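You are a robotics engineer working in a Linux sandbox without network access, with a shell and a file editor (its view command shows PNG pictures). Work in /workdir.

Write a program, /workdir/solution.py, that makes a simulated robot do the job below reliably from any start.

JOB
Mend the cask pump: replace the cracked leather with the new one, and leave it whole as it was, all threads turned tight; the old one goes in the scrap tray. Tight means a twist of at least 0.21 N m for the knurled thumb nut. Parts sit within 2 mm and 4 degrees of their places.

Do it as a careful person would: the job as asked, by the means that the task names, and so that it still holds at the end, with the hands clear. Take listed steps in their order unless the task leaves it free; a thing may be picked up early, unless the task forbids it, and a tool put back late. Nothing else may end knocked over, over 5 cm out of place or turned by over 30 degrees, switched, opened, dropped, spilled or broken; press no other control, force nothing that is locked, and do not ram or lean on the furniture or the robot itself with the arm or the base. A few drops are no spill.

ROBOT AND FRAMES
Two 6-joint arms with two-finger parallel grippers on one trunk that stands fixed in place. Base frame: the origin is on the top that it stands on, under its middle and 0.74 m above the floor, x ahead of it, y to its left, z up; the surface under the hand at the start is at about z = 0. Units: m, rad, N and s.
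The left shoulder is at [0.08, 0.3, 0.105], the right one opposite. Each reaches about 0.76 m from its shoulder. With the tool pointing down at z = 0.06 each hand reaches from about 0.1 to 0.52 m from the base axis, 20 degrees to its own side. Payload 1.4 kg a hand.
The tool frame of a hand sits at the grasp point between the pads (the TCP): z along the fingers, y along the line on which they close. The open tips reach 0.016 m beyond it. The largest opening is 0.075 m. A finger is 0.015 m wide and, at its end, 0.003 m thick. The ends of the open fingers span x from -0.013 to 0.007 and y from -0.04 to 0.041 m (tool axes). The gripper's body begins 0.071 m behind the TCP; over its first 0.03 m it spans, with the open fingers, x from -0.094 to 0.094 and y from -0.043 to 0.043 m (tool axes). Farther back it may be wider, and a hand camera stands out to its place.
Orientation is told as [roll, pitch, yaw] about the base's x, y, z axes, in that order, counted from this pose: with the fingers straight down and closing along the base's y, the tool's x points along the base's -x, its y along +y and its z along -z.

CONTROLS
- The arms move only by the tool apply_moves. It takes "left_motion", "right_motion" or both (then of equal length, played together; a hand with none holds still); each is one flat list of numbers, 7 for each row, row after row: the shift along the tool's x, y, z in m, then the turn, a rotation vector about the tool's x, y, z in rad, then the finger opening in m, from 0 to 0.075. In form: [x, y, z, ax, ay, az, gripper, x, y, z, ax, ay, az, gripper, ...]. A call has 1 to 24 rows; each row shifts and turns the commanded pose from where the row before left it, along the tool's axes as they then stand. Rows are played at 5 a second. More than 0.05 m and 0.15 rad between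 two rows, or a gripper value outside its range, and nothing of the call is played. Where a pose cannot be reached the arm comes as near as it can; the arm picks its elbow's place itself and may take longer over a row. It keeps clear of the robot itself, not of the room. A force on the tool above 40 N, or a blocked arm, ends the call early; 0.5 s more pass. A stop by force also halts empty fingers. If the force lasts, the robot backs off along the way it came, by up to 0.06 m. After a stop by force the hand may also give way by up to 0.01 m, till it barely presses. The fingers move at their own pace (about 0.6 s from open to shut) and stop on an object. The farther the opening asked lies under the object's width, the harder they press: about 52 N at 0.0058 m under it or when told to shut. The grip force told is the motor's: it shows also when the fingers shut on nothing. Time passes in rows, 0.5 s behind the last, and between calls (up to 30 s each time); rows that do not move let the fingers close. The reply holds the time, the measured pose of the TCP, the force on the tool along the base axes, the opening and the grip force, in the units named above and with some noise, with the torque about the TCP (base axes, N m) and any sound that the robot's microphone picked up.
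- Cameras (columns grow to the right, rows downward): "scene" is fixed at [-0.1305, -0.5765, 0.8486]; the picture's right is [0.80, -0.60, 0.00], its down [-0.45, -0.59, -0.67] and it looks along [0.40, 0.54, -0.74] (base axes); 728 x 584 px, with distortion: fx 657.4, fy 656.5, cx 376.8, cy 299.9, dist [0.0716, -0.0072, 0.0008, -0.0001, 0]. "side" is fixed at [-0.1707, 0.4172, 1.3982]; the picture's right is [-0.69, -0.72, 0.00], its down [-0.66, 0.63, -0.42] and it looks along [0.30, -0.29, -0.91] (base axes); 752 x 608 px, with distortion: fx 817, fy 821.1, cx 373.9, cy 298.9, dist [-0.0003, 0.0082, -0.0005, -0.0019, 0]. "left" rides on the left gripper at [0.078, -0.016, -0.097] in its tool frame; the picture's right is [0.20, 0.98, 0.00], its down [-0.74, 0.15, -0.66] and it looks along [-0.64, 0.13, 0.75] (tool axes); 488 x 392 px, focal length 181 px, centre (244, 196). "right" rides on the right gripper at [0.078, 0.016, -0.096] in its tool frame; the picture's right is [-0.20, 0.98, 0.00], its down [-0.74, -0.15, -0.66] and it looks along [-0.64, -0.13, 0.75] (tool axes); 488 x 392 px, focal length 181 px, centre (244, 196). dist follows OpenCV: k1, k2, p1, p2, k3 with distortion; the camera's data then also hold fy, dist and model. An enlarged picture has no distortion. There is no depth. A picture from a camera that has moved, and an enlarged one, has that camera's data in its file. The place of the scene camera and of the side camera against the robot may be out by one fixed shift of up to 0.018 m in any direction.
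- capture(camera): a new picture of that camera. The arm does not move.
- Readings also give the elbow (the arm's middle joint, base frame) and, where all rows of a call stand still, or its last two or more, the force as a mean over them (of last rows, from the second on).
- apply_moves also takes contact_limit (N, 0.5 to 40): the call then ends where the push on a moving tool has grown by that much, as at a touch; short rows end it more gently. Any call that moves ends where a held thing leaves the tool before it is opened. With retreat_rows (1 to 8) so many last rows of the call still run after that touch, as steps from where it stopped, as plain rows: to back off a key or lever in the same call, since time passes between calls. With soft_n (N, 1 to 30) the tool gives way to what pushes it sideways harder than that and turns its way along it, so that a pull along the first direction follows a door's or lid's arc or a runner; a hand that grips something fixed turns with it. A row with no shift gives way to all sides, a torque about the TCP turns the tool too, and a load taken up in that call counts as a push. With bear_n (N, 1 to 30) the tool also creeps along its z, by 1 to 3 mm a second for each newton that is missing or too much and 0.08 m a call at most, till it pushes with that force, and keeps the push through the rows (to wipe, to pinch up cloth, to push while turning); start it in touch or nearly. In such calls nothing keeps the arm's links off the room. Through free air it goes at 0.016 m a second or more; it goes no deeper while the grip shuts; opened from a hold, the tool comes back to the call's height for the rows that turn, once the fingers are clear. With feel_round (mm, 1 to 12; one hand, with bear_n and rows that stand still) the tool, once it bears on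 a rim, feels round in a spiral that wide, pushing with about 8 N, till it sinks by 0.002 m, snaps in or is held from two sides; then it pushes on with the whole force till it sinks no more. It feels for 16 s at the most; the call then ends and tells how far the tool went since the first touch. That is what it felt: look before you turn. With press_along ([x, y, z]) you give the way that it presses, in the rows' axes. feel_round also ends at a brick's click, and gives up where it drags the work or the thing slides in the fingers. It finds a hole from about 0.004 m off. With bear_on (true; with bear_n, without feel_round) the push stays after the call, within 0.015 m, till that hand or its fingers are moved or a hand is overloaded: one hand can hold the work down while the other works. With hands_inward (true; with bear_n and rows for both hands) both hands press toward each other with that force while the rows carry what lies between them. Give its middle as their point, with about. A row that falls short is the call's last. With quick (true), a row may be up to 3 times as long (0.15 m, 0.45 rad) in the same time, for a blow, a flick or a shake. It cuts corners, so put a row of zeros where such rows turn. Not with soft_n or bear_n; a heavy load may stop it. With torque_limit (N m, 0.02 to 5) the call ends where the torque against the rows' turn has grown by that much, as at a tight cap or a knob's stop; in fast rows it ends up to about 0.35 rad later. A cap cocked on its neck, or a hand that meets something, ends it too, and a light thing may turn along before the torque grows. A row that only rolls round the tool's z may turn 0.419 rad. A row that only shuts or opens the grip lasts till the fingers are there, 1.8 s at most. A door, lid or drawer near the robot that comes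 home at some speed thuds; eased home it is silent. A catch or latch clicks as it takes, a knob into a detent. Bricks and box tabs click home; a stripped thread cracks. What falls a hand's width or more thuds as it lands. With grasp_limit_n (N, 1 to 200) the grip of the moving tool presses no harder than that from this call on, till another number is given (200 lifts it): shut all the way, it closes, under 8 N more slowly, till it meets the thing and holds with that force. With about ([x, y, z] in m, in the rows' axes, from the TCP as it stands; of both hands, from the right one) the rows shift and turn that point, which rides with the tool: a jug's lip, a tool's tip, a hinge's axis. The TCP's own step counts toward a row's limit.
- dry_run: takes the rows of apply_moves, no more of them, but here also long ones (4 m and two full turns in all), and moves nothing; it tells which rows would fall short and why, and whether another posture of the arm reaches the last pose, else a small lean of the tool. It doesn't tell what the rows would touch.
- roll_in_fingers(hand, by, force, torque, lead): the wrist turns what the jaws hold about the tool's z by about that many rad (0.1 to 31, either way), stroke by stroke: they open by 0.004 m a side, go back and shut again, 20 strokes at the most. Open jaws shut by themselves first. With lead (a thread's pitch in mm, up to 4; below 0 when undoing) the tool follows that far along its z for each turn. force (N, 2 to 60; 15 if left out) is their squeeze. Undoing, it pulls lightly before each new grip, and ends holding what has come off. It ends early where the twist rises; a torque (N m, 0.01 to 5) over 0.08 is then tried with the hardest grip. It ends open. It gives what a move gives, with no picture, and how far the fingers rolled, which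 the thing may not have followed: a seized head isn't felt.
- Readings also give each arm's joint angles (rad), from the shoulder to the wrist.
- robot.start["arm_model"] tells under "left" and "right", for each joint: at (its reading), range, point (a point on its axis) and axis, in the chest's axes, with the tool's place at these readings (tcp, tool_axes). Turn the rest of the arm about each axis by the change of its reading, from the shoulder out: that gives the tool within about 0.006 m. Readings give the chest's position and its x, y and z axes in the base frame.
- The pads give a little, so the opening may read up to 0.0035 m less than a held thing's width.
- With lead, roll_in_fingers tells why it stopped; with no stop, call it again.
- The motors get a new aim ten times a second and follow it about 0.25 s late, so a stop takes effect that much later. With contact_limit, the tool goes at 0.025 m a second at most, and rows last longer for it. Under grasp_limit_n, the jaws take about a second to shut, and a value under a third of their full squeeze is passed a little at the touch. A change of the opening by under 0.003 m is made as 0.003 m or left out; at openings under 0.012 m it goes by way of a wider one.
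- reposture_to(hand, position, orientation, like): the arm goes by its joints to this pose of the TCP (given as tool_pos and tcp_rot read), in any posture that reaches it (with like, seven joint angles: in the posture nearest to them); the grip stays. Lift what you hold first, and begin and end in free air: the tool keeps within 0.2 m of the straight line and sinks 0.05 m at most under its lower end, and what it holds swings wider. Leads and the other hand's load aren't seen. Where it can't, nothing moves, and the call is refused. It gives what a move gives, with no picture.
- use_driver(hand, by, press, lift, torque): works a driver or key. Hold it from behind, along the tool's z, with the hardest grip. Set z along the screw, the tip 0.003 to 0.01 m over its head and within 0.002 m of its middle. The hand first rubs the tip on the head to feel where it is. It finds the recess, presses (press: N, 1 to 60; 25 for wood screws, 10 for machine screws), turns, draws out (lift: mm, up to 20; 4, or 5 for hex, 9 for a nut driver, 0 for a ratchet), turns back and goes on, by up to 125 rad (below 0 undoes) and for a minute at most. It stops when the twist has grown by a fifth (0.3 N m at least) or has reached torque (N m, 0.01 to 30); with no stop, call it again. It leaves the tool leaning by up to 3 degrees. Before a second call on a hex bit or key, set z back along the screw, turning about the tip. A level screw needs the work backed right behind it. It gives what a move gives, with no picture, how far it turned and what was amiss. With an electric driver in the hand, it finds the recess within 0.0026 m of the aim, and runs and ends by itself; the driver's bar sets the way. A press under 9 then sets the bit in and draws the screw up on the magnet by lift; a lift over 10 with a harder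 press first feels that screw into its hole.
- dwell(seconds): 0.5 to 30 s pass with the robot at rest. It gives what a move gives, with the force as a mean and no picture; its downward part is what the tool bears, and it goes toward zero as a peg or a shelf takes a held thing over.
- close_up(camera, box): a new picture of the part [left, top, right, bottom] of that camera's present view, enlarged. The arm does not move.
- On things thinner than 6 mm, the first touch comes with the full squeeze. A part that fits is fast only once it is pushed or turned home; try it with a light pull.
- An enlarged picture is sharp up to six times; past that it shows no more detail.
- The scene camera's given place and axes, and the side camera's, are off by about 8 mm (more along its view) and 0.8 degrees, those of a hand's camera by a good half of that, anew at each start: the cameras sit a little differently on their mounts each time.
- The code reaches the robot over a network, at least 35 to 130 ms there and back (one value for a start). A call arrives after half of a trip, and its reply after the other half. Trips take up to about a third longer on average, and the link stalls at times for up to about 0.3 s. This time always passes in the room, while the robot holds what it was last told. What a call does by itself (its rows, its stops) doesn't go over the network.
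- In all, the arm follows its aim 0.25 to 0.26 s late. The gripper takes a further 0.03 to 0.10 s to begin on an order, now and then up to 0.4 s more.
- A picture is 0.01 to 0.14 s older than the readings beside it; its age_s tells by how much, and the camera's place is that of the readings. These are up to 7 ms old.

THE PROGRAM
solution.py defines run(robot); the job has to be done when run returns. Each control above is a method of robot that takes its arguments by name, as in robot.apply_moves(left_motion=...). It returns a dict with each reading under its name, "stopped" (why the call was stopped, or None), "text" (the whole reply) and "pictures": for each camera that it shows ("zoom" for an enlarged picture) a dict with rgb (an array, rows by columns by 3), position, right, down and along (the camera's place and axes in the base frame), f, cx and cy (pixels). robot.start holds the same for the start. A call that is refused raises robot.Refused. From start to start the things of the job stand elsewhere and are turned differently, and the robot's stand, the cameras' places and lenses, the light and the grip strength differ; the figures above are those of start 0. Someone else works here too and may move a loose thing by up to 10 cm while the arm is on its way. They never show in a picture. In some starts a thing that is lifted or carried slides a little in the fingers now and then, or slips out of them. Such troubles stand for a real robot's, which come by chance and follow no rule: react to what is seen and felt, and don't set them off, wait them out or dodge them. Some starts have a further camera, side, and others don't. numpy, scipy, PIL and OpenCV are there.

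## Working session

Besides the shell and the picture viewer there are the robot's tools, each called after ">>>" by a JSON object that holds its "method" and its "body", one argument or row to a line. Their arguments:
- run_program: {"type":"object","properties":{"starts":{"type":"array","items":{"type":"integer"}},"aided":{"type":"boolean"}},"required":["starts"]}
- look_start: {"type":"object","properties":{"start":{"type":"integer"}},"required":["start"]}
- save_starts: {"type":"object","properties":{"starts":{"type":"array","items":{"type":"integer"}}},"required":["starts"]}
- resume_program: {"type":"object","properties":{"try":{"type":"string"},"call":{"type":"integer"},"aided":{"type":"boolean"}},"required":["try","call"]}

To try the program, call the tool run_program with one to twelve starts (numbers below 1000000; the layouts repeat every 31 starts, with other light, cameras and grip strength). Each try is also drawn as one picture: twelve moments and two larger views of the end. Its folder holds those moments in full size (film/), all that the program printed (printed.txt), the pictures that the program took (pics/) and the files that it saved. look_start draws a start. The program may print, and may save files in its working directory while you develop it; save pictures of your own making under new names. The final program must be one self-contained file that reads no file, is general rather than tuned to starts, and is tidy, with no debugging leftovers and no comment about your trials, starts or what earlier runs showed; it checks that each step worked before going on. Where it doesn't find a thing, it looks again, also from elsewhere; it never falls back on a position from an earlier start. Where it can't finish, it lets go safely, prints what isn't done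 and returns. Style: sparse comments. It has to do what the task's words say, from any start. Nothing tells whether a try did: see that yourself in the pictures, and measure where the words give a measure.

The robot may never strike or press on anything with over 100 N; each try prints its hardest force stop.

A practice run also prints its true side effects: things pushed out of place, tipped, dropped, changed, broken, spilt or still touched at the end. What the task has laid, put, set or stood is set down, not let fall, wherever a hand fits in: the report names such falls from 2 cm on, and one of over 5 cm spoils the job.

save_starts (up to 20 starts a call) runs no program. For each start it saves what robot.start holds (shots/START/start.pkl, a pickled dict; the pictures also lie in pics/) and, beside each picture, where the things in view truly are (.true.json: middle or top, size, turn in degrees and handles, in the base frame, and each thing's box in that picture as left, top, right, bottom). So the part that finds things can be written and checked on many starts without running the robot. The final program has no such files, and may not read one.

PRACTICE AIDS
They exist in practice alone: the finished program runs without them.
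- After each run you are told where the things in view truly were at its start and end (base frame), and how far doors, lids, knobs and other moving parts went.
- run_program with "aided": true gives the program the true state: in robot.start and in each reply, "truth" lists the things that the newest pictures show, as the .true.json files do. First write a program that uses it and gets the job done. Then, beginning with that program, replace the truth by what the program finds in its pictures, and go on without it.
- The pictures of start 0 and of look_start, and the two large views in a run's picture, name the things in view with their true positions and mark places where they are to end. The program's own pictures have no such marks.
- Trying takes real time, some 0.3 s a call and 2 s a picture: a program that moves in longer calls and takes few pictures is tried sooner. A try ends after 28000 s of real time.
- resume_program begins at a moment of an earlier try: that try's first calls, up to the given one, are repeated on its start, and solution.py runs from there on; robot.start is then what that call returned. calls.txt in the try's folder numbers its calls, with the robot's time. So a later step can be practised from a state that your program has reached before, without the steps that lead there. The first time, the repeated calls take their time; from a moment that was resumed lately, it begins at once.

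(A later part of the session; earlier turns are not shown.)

View /tmp/m.png

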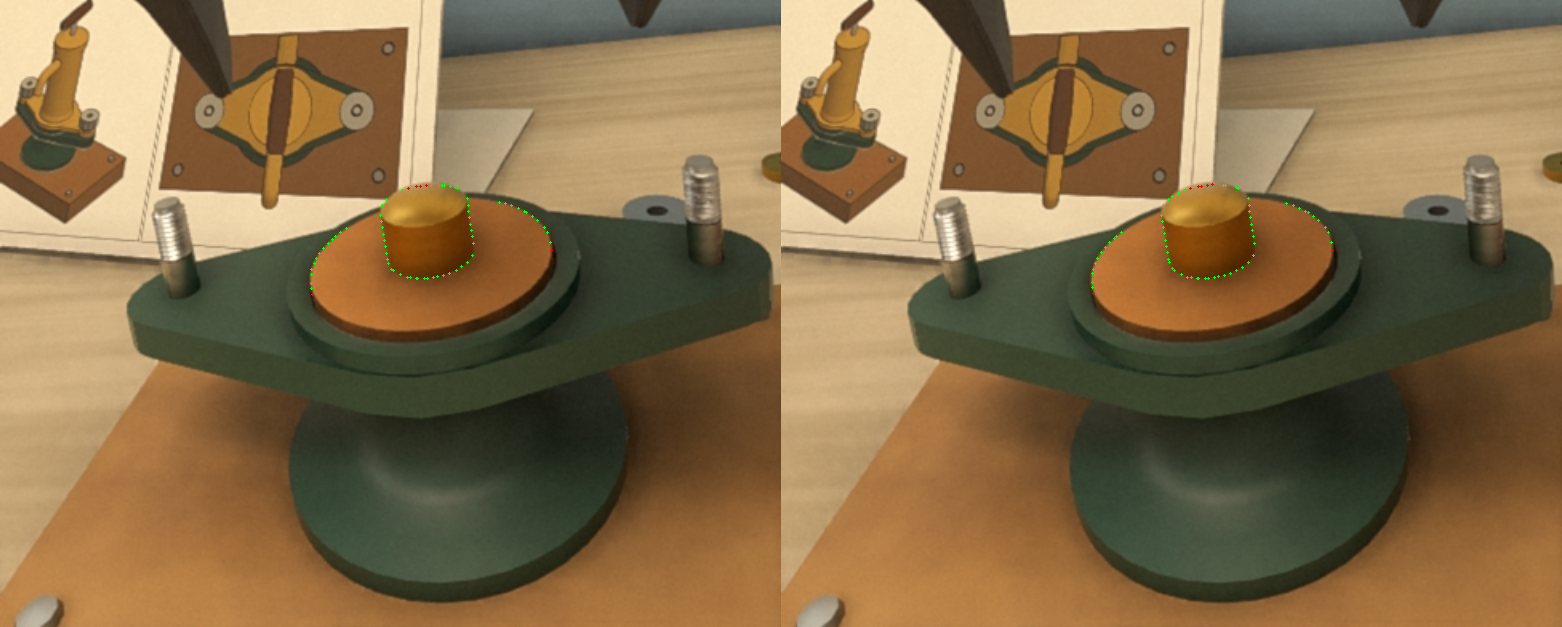

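```bash
cd /workdir && wc -l src/*.py && cat src/i_job.py
```

```text
  114 src/a_geom.py
  247 src/b_vision.py
   94 src/c_shapes.py
   67 src/d_kin.py
  245 src/e_arm.py
  296 src/f_world.py
  308 src/g_find.py
  283 src/h_hand.py
  334 src/i_job.py
 1988 total


# ---------------------------------------------------------------- the nuts

PITCH, THREAD = 1.25 * MM, 7.5 * MM
LEAD = PITCH / (2 * np.pi)
SHALLOW = 4 * MM  # a seated nut is taken this much higher, so that the fingertips clear the flange
TIGHT = 0.42


class Thread:
    """A nut and its stud. The nut is turned in strokes, with the hand leaning away from the barrel."""

    def __init__(self, job, nut, stud):
        self.job, self.nut, self.stud = job, nut, stud
        self.turned, self.twist, self.heights, self.idle = 0.0, 0.0, [0.0], []
        self.arm = self.tilt = self.low = self.high = None

    def plan(self):
        """Chooses the arm, its tilt and the azimuths between which it swings."""
        nut, step, options = self.nut, 5 * DEG, []
        azimuths = heading(-self.stud[:3, 3]) + np.arange(-20, 21) * step
        for arm, tilt in product(self.job.arms, np.array([45, 41, 37]) * DEG):
            eases = [self.job.ease_at(arm, nut, nut.grasp(azimuth, tilt), raised(self.stud, SHALLOW))
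                     for azimuth in azimuths]
            options += [((last - first) * np.cbrt(min(eases[first:last + 1])), arm, tilt, azimuths[first], azimuths[last])
                        for last in range(len(azimuths)) for first in range(last - 3)]
        worth, self.arm, self.tilt, self.low, self.high = max(options, key=SCORE)
        if worth <= 0:
            raise Trouble("no hand can turn a nut")
        nut.errand = any_way_round(raised(self.stud, THREAD)), [self.arm], [self.tilt]
        log("strokes", self.arm.name, round(self.tilt / DEG), round(self.low / DEG), round(self.high / DEG), round(worth, 1))

    def on_stud(self):
        T = self.nut.pose()
        return NUT_Z - 0.01 < T[2, 3] < STUD_TOP - 0.002 and norm(gap(self.stud, T)[:2]) < 0.005 and lean(T) < 8 * DEG

    def height(self):
        """How far the nut is above its seat, by the newest pictures and the turns since."""
        return float(np.median(self.heights[-7:])) + LEAD * self.turned

    def axis(self):
        return raised(self.stud, min(self.height(), THREAD))

    def level(self):
        return raised(self.stud, np.clip(self.height(), SHALLOW, THREAD))

    def sight(self):
        nut = self.nut
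        nut.T = raised(self.stud, nut.T[2, 3] - NUT_Z)
        if self.job.look(self.arm, {nut: spread(0.0003, 0.0003, 0.001, [0.01] * 3)}, nut.surround(0.035)):
            self.heights.append(nut.T[2, 3] - NUT_Z - LEAD * self.turned)
            return True
        return False

    def grip(self, azimuth):
        """Takes the nut anew, from wherever the hand is."""
        job, arm, nut = self.job, self.arm, self.nut
        grasp, nut.width = nut.grasp(azimuth, self.tilt), nut.holds[0][0]
        if nut.hand:
            job.let_go(arm, nut.opening())
            nut.T = self.axis()
            swing = np.linspace(azimuth + wrap(heading(arm.tool()[:3, 2]) - azimuth), azimuth, 13)
            arm.follow([arm.solve(raised(self.level(), 0.003) @ nut.grasp(a, self.tilt)) for a in swing])
        else:
            job.rest(arm.partner)
            arm.grip, nut.T = nut.opening(), self.axis()
            job.travel(arm, self.level() @ grasp @ nut.approach)
            job.look(arm)
            arm.move(self.level() @ grasp @ nut.approach, rest=0)
            arm.move(self.level() @ grasp @ shift(z=-0.005), 0.006)
        if not (self.sight() or self.sight()):
            raise Lost(nut, "isn't seen on its stud")
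        nut.T = self.axis()
        job.grip(arm, nut, self.level() @ grasp)

    def turn(self, angle, rise=0.0, **options):
        """Turns the held nut; gives the clockwise twist that it then takes."""
        arm, nut, start = self.arm, self.nut, self.nut.pose()
        start[:3, 3] = self.axis()[:3, 3]
        parts = np.linspace(0, 1, int(abs(angle) / (7 * DEG)) + 4)[1:]
        done = arm.follow([arm.solve(moved(start, np.r_[UP * rise * t, UP * angle * t]) @ inv(nut.T)) for t in parts], 0, **options)
        self.turned += gap(start, nut.pose())[5]
        twist = (arm.torque + np.cross(arm.tool()[:3, 3] - start[:3, 3], arm.force))[2] if done else np.inf
        log("turn", round(angle / DEG), round(self.turned / DEG), "twist", round(twist, 2), gap(self.stud, nut.pose())[:3] * 1000, arm.force, "h", round(self.height() * 1000, 2), round((self.heights[-1] + LEAD * self.turned) * 1000, 2))
        return twist

    def comes_off(self):
        """Pulls lightly at the nut and looks whether it has come up."""
        arm, nut, start = self.arm, self.nut, self.arm.tool()
        arm.move(raised(start, self.axis()[2, 3] + 0.018 - nut.pose()[2, 3]), 0.003)
        self.job.look(arm, {nut: nut.play(0.001)}, nut.surround(0.035) - UP * 0.01)
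        rise = gap(self.axis(), nut.pose())[2]
        log("pull", round(rise * 1000, 1), arm.force)
        if rise < 0.0045:
            arm.move(start, 0.005, rest=0)
        return rise >= 0.0045

    def strokes(self):
        return range(int(2 * THREAD / LEAD / (self.high - self.low)))

    def unscrew(self):
        self.heights = [self.nut.pose()[2, 3] - NUT_Z - LEAD * self.turned]
        for _ in self.strokes():
            self.grip(self.low)
            self.turn(self.high - self.low, 0.002)
            if self.height() > THREAD - 0.6 * MM and self.comes_off():
                self.job.lift(self.nut)
                return
        raise Trouble("a nut doesn't come off")

    def set_on(self):
        job, arm, nut = self.job, self.arm, self.nut
        job.fetch(nut)
        top = raised(self.stud, STUD_TOP - NUT_Z) @ spin(self.high - heading(inv(nut.T)[:3, 2]))
        job.hover(nut, top)
        for _ in range(6):
            arm.move(raised(top, 0.004) @ inv(nut.T), 0.003)
            job.look(arm, {nut: nut.play(0.001)}, nut.surround(0.025) - UP * 0.015)
            arm.settle(raised(top, 0.002) @ inv(nut.T), 0.0005, point=nut.T)
            if job.lower(nut, raised(top, NUT_Z + THREAD - STUD_TOP), 0.0025):
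                self.turned, self.heights = 0.0, [THREAD]
                return
        raise Trouble("a nut doesn't go over its stud")

    def run_down(self):
        """Sets the nut on and turns it until it nearly touches the flange."""
        self.plan()
        if self.on_stud():
            self.heights = [self.nut.T[2, 3] - NUT_Z - LEAD * self.turned]
            self.grip(self.high)
        else:
            self.set_on()
        binds = 0
        for _ in self.strokes():
            twist = self.turn(self.low - self.high, -0.001, push=2.0 * (self.height() > THREAD - 1.5 * PITCH), torque_limit=0.5)
            self.idle.append(twist)
            binds = binds + 1 if twist > TIGHT else 0
            if self.height() < (1.5 if binds else 0.6) * MM:
                self.leave()
                return
            if binds > 1:
                self.unscrew()
                raise Trouble("a nut binds on its thread")
            self.grip(self.high)
        raise Trouble("a nut doesn't run down its stud")

    def tighten(self):
        """Gives the nut a quarter turn or so in small steps; tells whether it got tight."""
        goal, enough = self.turned - 70 * DEG, TIGHT + np.clip(np.median(self.idle), 0, 0.15)
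        for _ in range(4):
            self.grip(self.high)
            for _ in range(30):
                self.twist = self.turn(-7 * DEG)
                if self.twist > enough:
                    self.leave()
                    return self.twist < np.inf
                if wrap(heading(self.arm.tool()[:3, 2]) - self.low) < 4 * DEG:
                    break
            if self.turned < goal:
                break
        self.leave()
        return False

    def leave(self):
        self.job.let_go(self.arm, self.nut.opening())
        self.nut.T = self.axis()
        self.job.withdraw(self.arm, self.nut)


# ---------------------------------------------------------------- the job

TRIES = 12


class Job(Handler):
    def __init__(self, robot):
        super().__init__(robot)
        self.robot = robot
        self.threads = [Thread(self, nut, stud) for nut, stud in zip(self.nuts, STUDS)]
        self.barrel.errand = self.barrel.homes[:1], self.arms, self.barrel.tilts
        self.old.errand = [], self.arms, self.old.tilts
        self.new.errand = any_way_round(self.new.homes[0]), self.arms, self.new.tilts

    def set_aside(self, thing):
        for _ in range(5):
            if thing.parked and thing.upright():
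                return
            self.shunt(thing)
        raise Trouble(f"the {thing.name} doesn't come to stand on the table")

    def take_off_nuts(self):
        for thread in self.threads:
            if thread.on_stud():
                thread.plan()
                thread.unscrew()
                self.park(thread.nut)
            with suppress(OutOfReach):  # there is more room once the barrel is off
                self.set_aside(thread.nut)

    def take_off_barrel(self):
        for thing in (*filter(Thing.over_pump, self.nuts), self.barrel):
            self.set_aside(thing)
        self.old.T = self.old.homes[0]
        for nut in self.nuts:
            self.set_aside(nut)

    def in_tray(self):
        return (np.abs(apply(inv(self.tray.T) @ self.old.T, self.old.points)) < (0.056, 0.071, 0.034)).all()

    def scrap_old_leather(self):
        old, tray = self.old, self.tray
        if not self.in_tray():
            old.errand = any_way_round(raised(tray.T, TRAY_FLOOR)), self.arms, old.tilts
            self.fetch(old)
            self.hover(old, self.turned_for(old, raised(tray.T, 0.04)))
            if not self.look(old.hand, {tray: tray.resting(0.008, 0.05)}):
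                self.find(tray)
            self.put(old, self.turned_for(old, raised(tray.T, TRAY_FLOOR)))
        if not self.in_tray():
            raise Trouble("the cracked leather isn't in the tray")

    def seat_new_leather(self):
        new, seat = self.new, self.new.homes[0]
        if not new.sits(seat):
            self.fetch(new)
            self.put(new, self.turned_for(new, seat))
        if not new.sits(seat):
            raise Trouble("the new leather doesn't lie flat in its seat")

    def refit_barrel(self):
        barrel, place = self.barrel, self.barrel.homes[0]
        if barrel.sits(place):
            return
        self.set_aside(barrel)
        self.find(self.new)
        self.seat_new_leather()
        self.stand_back()
        self.fetch(barrel)
        arm = barrel.hand
        self.hover(barrel, place)
        watcher = self.face(UP * STUD_TOP, 0.26, [arm.partner])
        above = raised(place, STUD_TOP - FLANGE_Z + 0.004)

        def watch():
            if watcher:
                self.look(watcher, {barrel: spread([0.0015] * 3, [0.025] * 3)}, box(UP * 0.09, 0.05, 0.08, 0.08))

        for _ in range(5):
            for _ in range(5):
                watch()
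                miss = gap(above, barrel.pose())
                log("above", miss * 1000, arm.force)
                if norm(miss * [1, 1, 0.3, 0.03, 0.03, STUD_Y]) < 0.0009:
                    break
                if norm(miss[:3]) > 0.003:
                    with arm.learning():
                        arm.move(above @ inv(barrel.T), 0.002)
                arm.settle(above @ inv(barrel.T), 0.0006, point=barrel.T)
            if self.lower(barrel, raised(above, -0.009), 0.003) and self.lower(barrel, place, 0.003):
                self.leave(barrel, place)
                watch()
                break
            with arm.learning():
                arm.move(raised(above, 0.008) @ inv(barrel.T), 0.003)
        if not barrel.sits(place):
            raise Trouble("the barrel doesn't go down over the studs")

    def put_on_nuts(self):
        for thread in self.threads:
            if not (thread.on_stud() and thread.idle and thread.height() < 1.5 * MM):
                thread.run_down()

    def tighten_nuts(self):
        """In turn, because one nut alone would tip the barrel."""
        running = 0
        for thread in self.threads * 10:
            running = running + 1 if thread.tighten() else 0
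            if running == 4:
                return
        raise Trouble("the nuts don't get tight")

    def free_hands(self, lost=None):
        for arm in self.arms:
            thing = arm.held
            if thing and thing is not lost and not any(t.nut is thing and t.on_stud() for t in self.threads):
                self.park(thing)
            elif thing or (lost and lost.T is not None and norm(gap(arm.tool(), lost.pose())[:3]) < lost.size):
                self.let_go(arm, (thing or lost).opening())
                self.withdraw(arm, thing or lost)

    def persist(self, step):
        """Does a step; after a mishap it frees the hands, finds what was lost and tries again."""
        mishap = None
        for self.mishaps in range(TRIES):
            try:
                if mishap:
                    lost = mishap.thing if isinstance(mishap, Lost) else None
                    self.free_hands(lost)
                    if lost and lost.T is not None:
                        self.find(lost)
                return step()
            except Trouble as trouble:
                print(f"Held up: {trouble}.")
                log_trouble(trouble)
                mishap = trouble
        raise mishap

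    def give_up(self):
        """Sets down what the hands hold and draws them back."""
        for _ in range(3):
            with suppress(Trouble):
                self.free_hands()
                self.stand_back()
                return

    def steps(self):
        return [self.survey, self.take_off_nuts, self.take_off_barrel, self.scrap_old_leather, self.seat_new_leather,
                self.refit_barrel, self.put_on_nuts, self.tighten_nuts, self.stand_back]


def run(robot):
    job = Job(robot)
    steps = job.steps()
    try:
        job.look_round()
        while steps:
            job.persist(steps[0])
            steps.pop(0)
        twists = " and ".join(f"{thread.twist:.2f}" for thread in job.threads)
        print(f"The pump is mended, its nuts took {twists} N m and the cracked leather is in the scrap tray.")
    except Exception as trouble:
        print(f"Stopped: {trouble}. Not done: {', '.join(step.__name__.replace('_', ' ') for step in steps)}.")
        job.give_up()
```

```bash
cd /workdir && cat src/h_hand.py
```

```text
# ---------------------------------------------------------------- taking and placing

ANY_TILT = np.array([15, 0, 30, 40, 45, 50, 55, -15, -30, -35, -42, -50, -55]) * DEG
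PROBES = np.array([(0, 0), (0, 0), (0, 1), (0, -1), (1, 0), (-1, 0), (0, 0)]) * 1.2 * MM


def any_way_round(T):
    return [T @ spin(angle) for angle in AROUND]


class Handler(Finder):
    def grip(self, arm, thing, T, squeeze=None):
        arm.move(T)
        arm.settle(T, tries=4)
        if gap(T, arm.tool())[2] > 0.0008 and not thing.over_pump():  # the fingertips stand on the table
            arm.move(raised(arm.tool(), 0.0006))
        least = (0.8 if thing.upright() else 0.45) * thing.width - 0.002
        arm.set_grip(least - 0.005, grasp_limit_n=squeeze or thing.squeeze)
        if not least < arm.width < thing.width + 0.004:
            log("width", arm.width)
            raise Lost(thing, "isn't between the fingers")
        if not thing.over_pump():  # the jaws have centred it
            thing.T = shift(*T[:3, 1] * (T[:3, 1] @ gap(T, arm.tool())[:3])) @ thing.T
        thing.give(arm)

    def let_go(self, arm, opening):
        arm.bear(0.0)
        if arm.held:
            arm.held.give(None)
        arm.set_grip(opening, grasp_limit_n=200)
        if arm.rows_played > 150:
            arm.take_command()

    def withdraw(self, arm, thing):
        arm.move(raised(arm.tool(), 0.003), rest=0)
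        arm.move(arm.tool() @ thing.approach, 0.008)

    def check_place(self, arm, thing, sigma, margin):
        """Looks at a thing that should stand within about sigma of where it is thought to be."""
        turn, loose, tip = (0.03, 0.0003, 0.005) if thing.upright() else (0.15, thing.size / 80, thing.size / 4)
        doubt = thing.resting(sigma, turn, *(0.0015, 0.04) if thing.over_pump() else (loose, tip))
        if not any(self.look(arm, {thing: doubt}, thing.surround(margin * scale)) for scale in (1, 0.7)):
            raise Lost(thing, "isn't where it should be")

    def pick(self, arm, thing, grasp, squeeze=None):
        self.rest(arm.partner)
        thing.width = thing.span(grasp, thing.T)
        tool = thing.T @ grasp
        openings = np.minimum(thing.opening() + np.array([16, 8, 0]) * MM, OPEN)
        room, arm.grip = max(((self.room(arm, arm.solve(tool), width, thing, 0.003), width) for width in openings), key=SCORE)
        azimuth = heading(np.cross(tool[:3, 1], UP))
        tilt = -np.arctan2(tool[2, 0], -tool[2, 2])

        def check(sigma, margin):
            self.check_place(arm, thing, sigma, margin)
            turn = 0 if abs(thing.T[2, 2]) > 0.9 else gap(tool, thing.T @ grasp)[5]
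            fresh = thing.grasp(azimuth + turn, tilt, thing.T)
            if fresh is None or self.room(arm, arm.solve(thing.T @ fresh), ignore=thing) < room - 0.008:
                raise Lost(thing, "has moved")
            return thing.T @ fresh

        lookout = raised(tool @ thing.approach, 0.4 * thing.size)
        self.travel(arm, lookout if self.ease(arm, [lookout]) > 0 else tool @ thing.approach)
        self.travel(arm, check(0.008, 0.05) @ thing.approach)
        arm.move(check(0.003, 0.035) @ shift(z=-0.005), 0.006)
        self.grip(arm, thing, check(0.0015, 0.03), squeeze)

    def lift(self, thing):
        arm = thing.hand
        goal = raised(arm.tool(), thing.clearance)
        arm.bear(thing.weight)
        arm.move(goal, 0.003)
        self.check_hold(thing)
        if gap(arm.tool(), goal)[2] > 0.4 * thing.clearance and arm.settle(goal, 0.003) > 0.4 * thing.clearance:
            arm.move(raised(goal, -thing.clearance), 0.003)
            raise Lost(thing, "sticks")

    def check_hold(self, thing):
        if thing.hand.width < thing.hand.grip + 0.002:
            thing.hand.lose()

    def ease_at(self, arm, thing, grasp, place):
        T, width = place @ grasp, thing.span(grasp, place)
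        ease = self.ease(arm, [T, raised(T, thing.clearance), T @ thing.approach], width + SPARE, thing)
        return min(ease, self.ease(arm, [T], width, thing)) if ease > 0 else ease

    def best_place(self, arm, thing, grasp, places):
        best = (-1.0, None)
        for place in places:
            best = max(best, (self.ease_at(arm, thing, grasp, place), place), key=SCORE)
            if best[0] > 0.95:
                break
        return best

    def takes(self, thing, T, arms, tilts):
        """The arms and grasps with which a thing can be taken from T, the easiest first."""
        azimuths = AROUND + (heading(T[:3, 2]) if abs(T[2, 2]) < 0.99 else 0)
        grasps = [thing.grasp(azimuth, tilt, T) for tilt in tilts for azimuth in azimuths]
        options = []
        for grasp, arm in product([grasp for grasp in grasps if grasp is not None], arms):
            comfort = 1 - 0.1 * norm((arm.solve(T @ grasp) - REST)[4:])
            options.append((self.ease_at(arm, thing, grasp, T) * comfort * self.whim(), arm, grasp))
        return sorted((option for option in options if option[0] > 0), key=SCORE, reverse=True)

    def allowed(self, thing, arm, grasp):
        """Near a shoulder the robot is asked, too."""
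        if norm(thing.T[:3, 3] - self.foot_near(thing.T[:3, 3])) > 0.24:
            return True
        near, there = (arm.solve(thing.T @ grasp @ T) for T in (thing.approach, np.eye(4)))
        return arm.allows([*np.linspace(arm.joints(), near, 12), *np.linspace(near, there, 4)])

    def any_takes(self, thing):
        """The takes at any tilt; if need be the hand comes close to what stands around, or brushes the leaflet."""
        for self.berth in BERTH - np.arange(4) * 12 * MM:
            options = [option for option in self.takes(thing, thing.T, self.arms, ANY_TILT) if self.allowed(thing, *option[1:])]
            if sum(map(SCORE, options)) > 1.5:
                break
        self.berth = BERTH
        if not options:
            raise OutOfReach(thing, "lies where no hand can take it")
        return options

    def take(self, thing, places, arms, tilts):
        """Takes an upright thing in the easiest way that brings it to one of the places, if there is any."""
        best = (0.0, None, None)
        for ease, arm, grasp in self.takes(thing, thing.T, arms, tilts)[:16 * thing.upright()]:
            if ease > 1.05 * best[0] and self.allowed(thing, arm, grasp):
                best = max(best, (ease * self.best_place(arm, thing, grasp, places)[0], arm, grasp), key=SCORE)
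        ease, arm, grasp = best
        if arm:
            log("take", thing.name, arm.name, round(ease, 2), round(heading(grasp[:3, 2]) / DEG), round(180 - lean(grasp) / DEG))
            self.pick(arm, thing, grasp)
            self.lift(thing)
        return ease > 0

    def shunt(self, thing):
        """Takes a thing however it lies and sets it down in a better way."""
        if not thing.upright():
            return self.turn_up(thing)
        if not self.take(thing, self.free_places(thing), self.arms, thing.tilts):
            _, arm, grasp = self.any_takes(thing)[0]
            log("take anyhow", thing.name, arm.name, round(_, 2), round(180 - lean(grasp) / DEG))
            self.pick(arm, thing, grasp)
            self.lift(thing)
        return self.park(thing)

    def fetch(self, thing):
        """Takes a thing up for its errand."""
        for _ in range(6):
            if self.take(thing, *thing.errand):
                return
            self.shunt(thing)
        raise Trouble(f"no hand can bring the {thing.name} to its place")

    def turning_places(self, arm, thing):
        """Free places on the table along whose x axis the hand can lean far both ways, with their ease."""
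        options = []
        for point, across in product(self.free_points(thing, 0, 0.525), (-80, -70, 70, 80)):
            if norm(point - arm.foot()) < 0.36:
                place = shift(*point) @ spin(heading(point - arm.foot()) + across * DEG)
                poses = [place @ aimed(UP * height, 0, tilt * DEG) for tilt in (45, -35) for height in (0.025, 0.05)]
                options.append((self.ease(arm, poses + [T @ thing.approach for T in poses[::2]], OPEN, thing, 0.02), place))
        options.sort(key=lambda option: 0.5 * norm(option[1][:3, 3] - thing.middle()) - option[0])
        options = [option for option in options if option[0] > 0]
        return options[:3] + options[3::len(options) // 5 + 1]

    def turn_up(self, thing):
        """Sets a fallen thing down so that it leans less, or at least so that the next grip can bring that about."""
        sites = [option for arm in self.arms for option in self.turning_places(arm, thing)]
        best = (-np.inf, None, None, None)
        takes = [(1.0, thing.hand, inv(thing.T))] if thing.hand else self.any_takes(thing)
        for (ease, arm, grasp), tilt in product(takes, range(-65, 70, 5)):
            turned = thing.touching(aimed(np.zeros(3), 0, tilt * DEG) @ inv(grasp))
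            settled = thing.settled(turned)
            rest, fall, askew = lean(settled), norm(gap(turned, settled)[3:]), abs(grasp[2, 1])
            worth = -rest - fall - 0.5 * askew * (1 - askew)
            if fall > (3 if askew > 0.2 else 17 if rest > DEG else 90) * DEG:
                continue
            for (room, site), half in product(sites, (0, np.pi)):
                if worth + 0.4 * min(ease, room) > best[0]:
                    place = site @ spin(half - heading(turned[:3, 2] + [0.01, 0, 0])) @ turned
                    least = min(ease, room, self.ease_at(arm, thing, grasp, place))
                    awkward = rest > DEG and not (half or thing.round)
                    if least > 0:
                        best = max(best, (worth + 0.4 * (least - awkward), arm, grasp, place), key=SCORE)
        _, arm, grasp, place = best
        log("turn up", "sites", len(sites), "takes", len(takes))
        if arm is None:
            raise OutOfReach(thing, "lies where no hand can take it")
        log("turn up", thing.name, arm.name, round(lean(thing.T) / DEG), round(lean(place) / DEG), round(180 - lean(thing.T @ grasp) / DEG), round(grasp[2, 1], 1), place[:3, 3] * 1000)
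        if not thing.hand:
            self.pick(arm, thing, grasp)
            self.lift(thing)
        self.put(thing, thing.touching(place @ grasp @ thing.T))

    def hover(self, thing, place):
        """Brings a held thing over its place and finds how it sits in the fingers."""
        arm = thing.hand
        for _ in range(3):
            self.travel(arm, raised(place, thing.clearance) @ inv(thing.T))
            self.check_hold(thing)
            if not self.look(arm, {thing: thing.play(0.002)}, thing.surround(0.035)):
                self.look(arm, {thing: thing.play(0.004 + thing.size / 40)}, thing.surround(0.025))
            if norm(gap(raised(place, thing.clearance), thing.pose())[:3]) < 0.005:
                break

    def lower(self, thing, place, slack):
        """Lowers a held thing into its place, trying round about while a rim holds it up; tells whether it got there."""
        arm, aside = thing.hand, np.zeros(2)
        for probe, following in zip(PROBES, PROBES[1:]):
            arm.move(shift(*aside, -0.003) @ place @ inv(thing.T), 0.002)
            miss = gap(place, thing.pose())
            log("lowered", thing.name, miss * 1000, arm.force)
            if miss[2] < slack:
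                return True
            aside = np.clip(aside + following - probe + 0.7 * (probe - miss[:2]), -0.005, 0.005)
            arm.move(shift(*aside, miss[2] + 0.003) @ place @ inv(thing.T), 0.002, rest=0)
        return False

    def leave(self, thing, place):
        """Lets go of a thing that has been set down, and sees how it stands."""
        arm = thing.hand
        self.let_go(arm, thing.opening())
        thing.T = thing.settled(shift(*gap(place, thing.T)[:2]) @ place, apply(place, thing.points)[:, 2].min())
        self.withdraw(arm, thing)
        self.check_place(arm, thing, 0.0025, 0.03)

    def turned_for(self, thing, place):
        """The place for a held round thing, turned so that the hand gets there most easily."""
        place = self.best_place(thing.hand, thing, inv(thing.T), any_way_round(place))[1]
        if place is None:
            raise Trouble(f"the {thing.name} can't be brought to its place")
        return place

    def put(self, thing, place):
        arm = thing.hand
        self.hover(thing, place)
        arm.move(raised(place, 0.008) @ inv(thing.T), 0.005)
        self.look(arm, {thing: thing.play(0.001)}, thing.surround(0.03))
        on_pump = place[2, 3] > SEAT_Z - MM
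        if on_pump:
            arm.settle(raised(place, 0.006) @ inv(thing.T), 0.0006)
        self.lower(thing, place, 0.0012 if on_pump else 0.01)
        self.leave(thing, place)

    def foot_near(self, point):
        return self.nearest_arms(point)[0].foot()

    def free_points(self, thing, berth, right=0.4):
        """Points of the table that have room for a thing and give the arms' ways a berth, the nearest first."""
        ends = [(arm.foot(), np.zeros(3)) for arm in self.arms]
        ends += [(self.foot_near(t.T[:3, 3]), t.T[:3, 3]) for t in (self.tray, self.new) if t.hand is None]
        ways, here = np.vstack([np.linspace(a, b, 20) for a, b in ends]), thing.pose()[:3, 3]
        points = apply(self.mast.T, list(product(np.arange(0.16, 0.53, 0.025), np.arange(-right, 0.41, 0.025), [0])))
        beyond_pump = np.maximum(points @ self.mast.T[:3, 0] + 0.04, 0)
        for point in points[np.argsort(cdist([here], points)[0] + beyond_pump)]:
            ball = np.r_[point + UP * 0.01, thing.size / 3 + 0.05][None]
            if (norm(point - self.foot_near(point)) > 0.22 and cdist([point], ways).min() >= berth
                    and all(distance(ball, t.solids, t.pose(), 0.1) > 0.03 * (t is self.leaflet) for t in self.known(thing))):
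                yield point

    def free_places(self, thing):
        held = heading(inv(thing.T)[:3, 2]) if thing.hand else 0
        return [shift(*point) @ spin(heading(point - self.foot_near(point)) - held + turn * DEG)
                for point in self.free_points(thing, 0.13 * (thing is self.barrel)) for turn in (0, -30, 30)]

    def park(self, thing):
        """Sets a held thing down where it is easy to take for its errand."""
        best = (0.0, None)
        for place in self.free_places(thing):
            ease = self.ease_at(thing.hand, thing, inv(thing.T), place)
            if ease > best[0] + 0.1:
                handy = self.takes(thing, place, *thing.errand[1:])
                best = max(best, (ease * (0.1 + 0.3 * sum(map(SCORE, handy[:3]))), place), key=SCORE)
            if best[0] > 0.85:
                break
        if best[1] is None:
            self.turn_up(thing)
        else:
            self.put(thing, best[1])
            thing.parked = True
```

```bash
cd /workdir && cat src/g_find.py
```

```text
# ---------------------------------------------------------------- finding things

GRID = 0.004
WORKPLACE = np.array([0.35, 0.0, 0.0])
LEAFLET_YAWS, LEAFLET_XS, LEAFLET_YS = np.arange(-42, 43, 6) * DEG, np.arange(0.1, 0.9, 0.01), np.linspace(0.79, -0.79, 159)


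def patches(picture, camera, thing, grid):
    """For each point of a grid on the table, how much the picture has patches of the thing's colours above it."""
    score = 0
    for look, height, radius in thing.marks:
        uv = picture.project(apply(inv(camera), grid + UP * height * MM))
        tints, shown = sample(picture.tints, np.clip(uv, -9, 9999)), picture.shows(uv)
        tints -= np.median(tints[shown], axis=0) - TINTS[0] if shown.any() else 0
        own, table = (np.exp(-np.square(tints - TINTS[k]).sum(-1) / 0.06) for k in (LOOKS.index(look), 0))
        patch = shown * np.maximum(own - table, 0) / (own + table + 0.05)
        score += sum(s * cv2.GaussianBlur(patch, (0, 0), k * radius * MM / GRID) for s, k in ((1, 0.55), (-1, 1.3)))
    return score


def blobs(picture, camera, thing, grid, before=None):
    """Likewise for a mirroring thing: how much a round patch stands out, and differs from an earlier picture."""
    _, height, radius = thing.marks[0]
    X = apply(inv(camera), grid + UP * height * MM)
    across = np.cross(X, [0, 1, 0])
    axes = [v / np.linalg.norm(v, axis=-1, keepdims=True) * radius * MM for v in (across, np.cross(X, across))]

    def spokes(picture):
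        uv, *ends = (np.float32(np.clip(picture.project(X + v), -99, 9999)) for v in (0, *axes))
        image = np.log(picture.smooth + 14)
        image -= np.median(sample(image, uv)[picture.shows(uv) & shown], axis=0)
        for angle in AROUND[::2]:
            way = np.cos(angle) * (ends[0] - uv) + np.sin(angle) * (ends[1] - uv)
            yield np.array([sample(image, uv + k * way) for k in (0.5, 0.7, 0.9, 1.4, 1.7)])

    def step(a, b):
        return np.abs(a - b).max(-1)

    shown = picture.shows(picture.project(X))
    if not shown.any():
        return shown * 0.0
    rim = change = inside = 0
    for now, then in zip(spokes(picture), spokes(before or picture)):
        rim += np.clip((step(now[:3], now[3]).max(0) - 0.7 * step(now[3], now[4])) / 0.15, 0, 1) / 12
        change += np.clip((step(now[:3], then[:3]).mean(0) - 0.5 * step(now[4], then[4])) / 0.12, 0, 1) / 12
        inside += now[:3].mean(0) / 12
    r, g, b = np.moveaxis(inside, -1, 0)
    coloured = sum(np.square(np.maximum(np.abs(value - usual) / span - 1, 0))
                   for value, usual, span in ((r - g, -0.05, 0.12), (g - b, -0.1, 0.18), (g, -0.15, 0.45)))
    known = before.shows(before.project(X)) if before else False
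    return shown * rim ** 2 * np.exp(-2 * coloured) * np.where(known, 0.1 + change, 0.7)


def leaflet_votes(picture, camera, scene):
    """How well the leaflet's figures show, for each turn about the base and each place in cm after that turn."""
    pairs = []
    for corners in FIGURES:
        for a, b in zip(np.array(corners), np.roll(corners, -1, 0)):
            out = 1.2 * (b - a)[::-1] * [1, -1] / norm(b - a)
            pairs += [(p + out, p - out) for p in np.linspace(a, b, int(norm(b - a) / 2) + 2)[1:-1]]
    column, row = np.round(pairs).astype(int).T[..., None]
    coarse = np.stack(np.meshgrid(*(np.arange(2, size, 4) for size in picture.size)), -1)
    clear = np.isinf(cast(scene, picture.rays(coarse.reshape(-1, 2)))[0]).reshape(coarse.shape[:2])
    blue = np.log(cv2.GaussianBlur(picture.smooth[..., 2], (0, 0), 1.2) + 14)
    blue[cv2.resize(np.uint8(clear), blue.shape[::-1]) == 0] = np.nan
    y, up = np.meshgrid(np.linspace(1, -1, 201), np.linspace(1, 0, 31))
    strip, slide, scores = np.stack([-0.098 + 0.149 * up, y, 0.257 * up], -1), np.arange(len(LEAFLET_YS)), []
    for yaw, x in product(LEAFLET_YAWS, LEAFLET_XS):
        uv = picture.project(apply(inv(camera) @ spin(yaw) @ shift(x), strip))
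        outer, inner = np.where(picture.shows(uv), sample(blue, np.clip(uv, -9, 9999)), np.nan)[row, column + slide]
        votes = np.clip((outer - inner) / 0.25, -1, 1)
        scores.append(np.nansum(votes, 0) / np.sqrt(len(votes) * (np.isfinite(votes).sum(0) + 1)))
    scores = np.maximum(scores, 0).reshape(len(LEAFLET_YAWS), len(LEAFLET_XS), -1) ** 2
    return 0.3 * scores + 0.7 * maximum_filter(scores, (1, 5, 3))


class Finder(World):
    votes = 0.0

    def scene(self, camera, *but):
        parts = [(thing.shape(), thing.pose()) for thing in self.known(*but)] + self.arms[0].parts() + self.arms[1].parts()
        return [(solids, inv(camera) @ T) for solids, T in parts]

    def floor(self, point, but):
        """The height of what lies under a point."""
        top = max(point[2], BOARD_TOP + 0.02)
        below = [(thing.solids, shift(-point[0], -point[1], -top) @ thing.T)
                 for thing in self.known(but) if thing in (self.base, self.tray)]
        return max(top - cast(below, -UP[None])[0][0], 0.0)

    def guesses(self, thing, eye, spot):
        """The ways in which a thing may lie so that it is seen from `eye` at a spot."""
        for (angle, side), level in product(thing.rests, (0, BOARD_TOP, SEAT_Z)):
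            lying = pose(rot([0, angle * DEG, 0])) @ spin(-side * DEG) @ shift(*-thing.middle(np.eye(4)))
            height = -apply(lying, thing.points)[:, 2].min()
            point = eye + (spot - eye) * (eye[2] - level - height) / (eye[2] - spot[2])
            floor = self.floor(point, thing)
            if abs(floor - level) < 0.012:
                yaws = 1 if angle % 180 == 0 and thing.round else thing.yaws
                yield [shift(*point[:2], floor + height) @ spin(2 * np.pi * k / yaws) @ lying for k in range(yaws)]

    def match(self, picture, camera, thing, groups, sigma, loose, tip=0.005):
        """How well the best of these guesses fits, and its pose."""
        others, best = self.scene(camera, thing, self.leaflet), (0.0, None)

        def fitted(T, sigma, turn, loose=loose, tip=tip):
            fit = Fit(picture, lambda x: [(thing.solids, inv(camera) @ T @ nudge(x)), *others],
                      thing.resting(sigma, turn, loose, tip, T))
            framed = picture.shows(picture.project(apply(fit.scene[0][1], thing.points))).mean()
            whole = len(Outline(picture, fit.scene[:1], 1).uv) / max(framed, 0.1)
            return fit.quality(0, max((len(fit.hits) + whole) / 2.1, 20), thing.faint(T)), T @ nudge(fit.x)

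        for group in groups:
            if best[0] < 0.93:
                rough = sorted((fitted(T, sigma, 2.5 / thing.yaws) for T in group), key=SCORE, reverse=True)
                best = max(best, rough[0], *(fitted(T, sigma / 2, 0.08) for _, T in rough[:2]), key=SCORE)
        if thing.may_lean and 0.3 < best[0] < 0.8:
            T = best[1]
            for part in (1, 0.6, 0.3):
                quality, T = fitted(T, part * thing.size / 12, 0.15 * part, part * thing.size / 12, 0.25 * part)
            best = (quality - 0.05, T) if quality > max(best[0] + 0.12, 0.7) else best
        log_match(picture, camera, thing, best)
        return best

    def laid(self, thing, T):
        """The pose of rest next to T, unless the thing leans on something."""
        rest = thing.settled(T, self.floor(thing.middle(T), thing))
        return T if thing.may_lean and norm(gap(T, rest)[3:]) > 8 * DEG else rest

    def spots(self, eye, picture, thing, middle, reach):
        """Points near `middle` where the picture may show the thing, the likeliest first."""
        steps, camera = np.arange(-reach, reach, GRID), eye.camera()
        grid = np.stack(np.meshgrid(middle[0] + steps, middle[1] + steps, 0.0), -1)[:, :, 0]
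        score = blobs(picture, camera, thing, grid, eye.before) if thing in self.nuts else patches(picture, camera, thing, grid)
        peaks = (score == maximum_filter(score, 9)) & (score > 0.03)
        points, score = grid[peaks] + UP * thing.marks[0][1] * MM, score[peaks]
        rays = apply(inv(camera), points)
        far = np.linalg.norm(rays, axis=1)
        met, look = cast(self.scene(camera, thing), rays / far[:, None])
        odds = {"hand": 0.4, "paper": 0.5, "steel": 0.4, "steel face": 0.1, "hole": 0.1, "brass": 0.1}
        score *= np.array([odds.get(name, 1) for name in LOOKS])[look] * np.where(met > far - 0.12, 1, 0.3)
        return points[np.argsort(-score)[:(score > 0.03).sum()]]

    def spot(self, eye, thing, middle, reach):
        """Searches one camera's view for a thing; gives how well it fits, and its pose or None."""
        picture = eye.picture(box(middle * [1, 1, 0] + UP * thing.size / 3, reach, reach, thing.size / 3))
        best = (thing.proof, None)
        for point in self.spots(eye, picture, thing, middle, reach)[:4 + self.mishaps]:
            picture = eye.picture(box(point, 0.6 * thing.size + 0.04))
            groups = self.guesses(thing, eye.camera()[:3, 3], point)
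            found = self.match(picture, eye.camera(), thing, groups, 0.003 + thing.size / 9, 0.001 + thing.size / 100, 0.008)
            best = max(best, found, key=SCORE)
            if best[0] > thing.proof + 0.17:
                break
        return best

    def eyes(self, point):
        """Sets of cameras, one after another, each ready to look at a point."""
        yield self.cameras
        for arm in self.nearest_arms(point):
            poses = sorted(self.sights(arm, point * [1, 1, 0], 0.4, 0.04, (5, 20, 35)), key=lambda T: T[0, 3])
            for T in poses[:1] + poses[1:][-1:]:
                self.rest(arm.partner)
                self.travel(arm, T)
                yield [arm, *self.cameras]

    def candidates(self, thing, middle, reaches):
        for eyes in self.eyes(middle):
            for reach in reaches:
                quality, T = max((self.spot(eye, thing, middle, reach) for eye in eyes), key=SCORE)
                if T is not None:
                    yield quality, T
        raise Lost(thing, "can't be found")

    def nearest_arms(self, point):
        return sorted(self.arms, key=lambda arm: norm(arm.foot() - point))

    def face(self, point, reach, arms=None):
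        """Brings a hand's camera close to a point; gives that arm."""
        for arm in arms or self.nearest_arms(point):
            poses = [] if arm.held else self.sights(arm, point, reach, 0.035)
            if poses:
                if not arms:
                    self.rest(arm.partner)
                arm.grip = OPEN
                self.travel(arm, poses[0])
                return arm
        return None

    def at_home(self, thing, last):
        """Looks whether a thing that was last over the pump is on its place there, perhaps askew."""
        homes = [T for T in thing.homes if norm(T[:2, 3] - last[:2]) < 0.04 and last[2] > SEAT_Z - 0.01]
        if not homes:
            return False
        thing.T, thing.missing = homes[-1], False
        arm = self.face(thing.T[:3, 3], 0.14 + thing.size)
        if not arm:
            return False
        self.look(arm)
        for sigma, loose, tip in ((0.002, 0.002, 0.03), (0.008, 0.004, 0.15)):
            quality, T = self.match(arm.picture(thing.surround(0.03)), arm.camera(), thing, [homes], sigma, loose, tip)
            if quality > 0.7:
                thing.T = T
                return self.look(arm, {thing: thing.resting(0.002, 0.02, 0.002, 0.02)}, thing.surround(0.04))
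        return False

    def find(self, thing):
        """Finds a thing anew, beginning where it was last, and makes sure of it from close by."""
        last = thing.T[:3, 3]
        if self.at_home(thing, last):
            return
        thing.missing = True
        self.stand_back()
        for first, T in self.candidates(thing, last, (0.17, 0.45)):
            point = thing.middle(T)
            thing.T, thing.missing = self.laid(thing, T), False
            arm, quality = self.face(point, 0.17 + thing.size), first - 0.15
            if arm:
                groups = [[thing.T], *self.guesses(thing, point + UP, point)]
                quality, T = self.match(arm.picture(thing.surround(0.03)), arm.camera(), thing, groups, 0.008, 0.002)
            if 0.7 * quality + 0.3 * first > thing.proof:
                thing.T = self.laid(thing, T)
                return
            thing.missing = True

    def note_leaflet(self, eyes):
        """Adds these cameras' votes for the leaflet's pose; tells whether it is sure."""
        for eye in eyes:
            self.votes += leaflet_votes(eye.picture(), inv(self.mast.T) @ eye.camera(), self.scene(eye.camera(), self.leaflet))
        yaw, x, y = np.unravel_index(self.votes.argmax(), self.votes.shape)
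        if self.votes.max() > 0.25:
            self.leaflet.T = self.mast.T @ spin(LEAFLET_YAWS[yaw]) @ shift(LEAFLET_XS[x], LEAFLET_YS[y])
            log_leaflet(self)
        return self.votes.max() > 0.7

    def draw_back(self, arm):
        """Up and back from the start, after a swing toward the middle if that leaves more room."""
        def way(swing):
            aside = arm.joints() + [swing, 0, 0, 0, 0, 0]
            path = [*np.linspace(arm.joints(), aside, 5), *np.linspace(aside, np.r_[aside[0], REST[1:]], 16)]
            return min(self.room(arm, joints, enough=0.012) for joints in path[6:]) - 0.1 * swing, path

        arm.follow(max(map(way, (0, 0.08, 0.16, 0.24)), key=SCORE)[1])

    def find_pump(self):
        """Looks before and after drawing the arms back, and makes the pump's frame the common one."""
        parts = [(self.base, np.eye(4)), (self.barrel, self.barrel.homes[0]), *zip(self.nuts, STUDS)]
        whole = [Solid(apply(T, solid.points) / MM, LOOKS[solid.look], solid.traced) for thing, T in parts for solid in thing.solids]
        pump = Thing("pump", whole, marks=[("green", 45, 35), ("board", 24, 70), ("brass", 130, 28)], proof=0.45)
        seen = {eye: self.spot(eye, pump, WORKPLACE, 0.4) for eye in self.cameras}
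        pump.T = max(seen.values(), key=SCORE)[1]
        self.things.append(pump)
        self.note_leaflet(self.cameras + self.arms)
        for arm in self.arms:
            self.draw_back(arm)
        self.note_leaflet(self.cameras + self.arms)
        seen = {eye: max(seen[eye], self.spot(eye, pump, WORKPLACE, 0.4), key=SCORE) for eye in self.cameras}
        pump.T = max(seen.values(), key=SCORE)[1]
        if pump.T is None:
            pump.T = next(self.candidates(pump, WORKPLACE, (0.4,)))[1]
        self.things.remove(pump)
        for eye in self.cameras + self.arms:
            T = seen.get(eye, (0, None))[1]
            T = pump.T if T is None or norm(gap(T, pump.T)) > 0.15 else T
            eye.origin = inv(shift(*T[:2 if eye in self.arms else 3, 3]) @ spin(heading(T[:3, 0])))
        for thing in self.known():
            thing.T = self.arms[0].origin @ thing.T
        for thing, T in parts:
            thing.T = T

    def find_leaflet(self):
        """The drawn-back hands are above its top, so they may swing round to look for it."""
        sure = self.note_leaflet([])
        for arm, turn in product(self.arms, (-0.4, -0.8, REST[0])):
            if not sure:
                arm.follow(np.linspace(arm.joints(), np.r_[turn, REST[1:3], 1.45, REST[4:]], 6), rest=2)
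                sure = self.note_leaflet([arm, *self.cameras])

    def calibrate(self, arm):
        """Learns an arm's error from pictures of the pump, the first of them from afar."""
        for reach, room in ((0.36, 0.07), (0.24, 0.035)):
            for T in (T for scale in (1, 0.6, 0.3) for T in self.sights(arm, UP * SEAT_Z, reach, room * scale)[:8:2]):
                self.travel(arm, T)
                if self.look(arm, {self.barrel: self.barrel.resting(0.0005, 0.005)}):
                    break
            else:
                raise Trouble(f"the {arm.name} hand's camera doesn't find the pump")
        self.rest(arm)

    def look_round(self):
        for arm in self.arms:
            arm.take_command()
            arm.find_mount()
        self.find_pump()
        self.find_leaflet()
        for arm in self.arms:
            arm.find_mount()

    def survey(self):
        self.stand_back()
        for arm in self.arms:
            self.calibrate(arm)
        for eye in self.cameras:
            eye.before = eye.picture(box(np.zeros(3), 0.35, 0.45, 0))
        for thing in (self.tray, self.new):
            thing.T = thing.settled(next(self.candidates(thing, np.zeros(3), (0.4,)))[1])
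```

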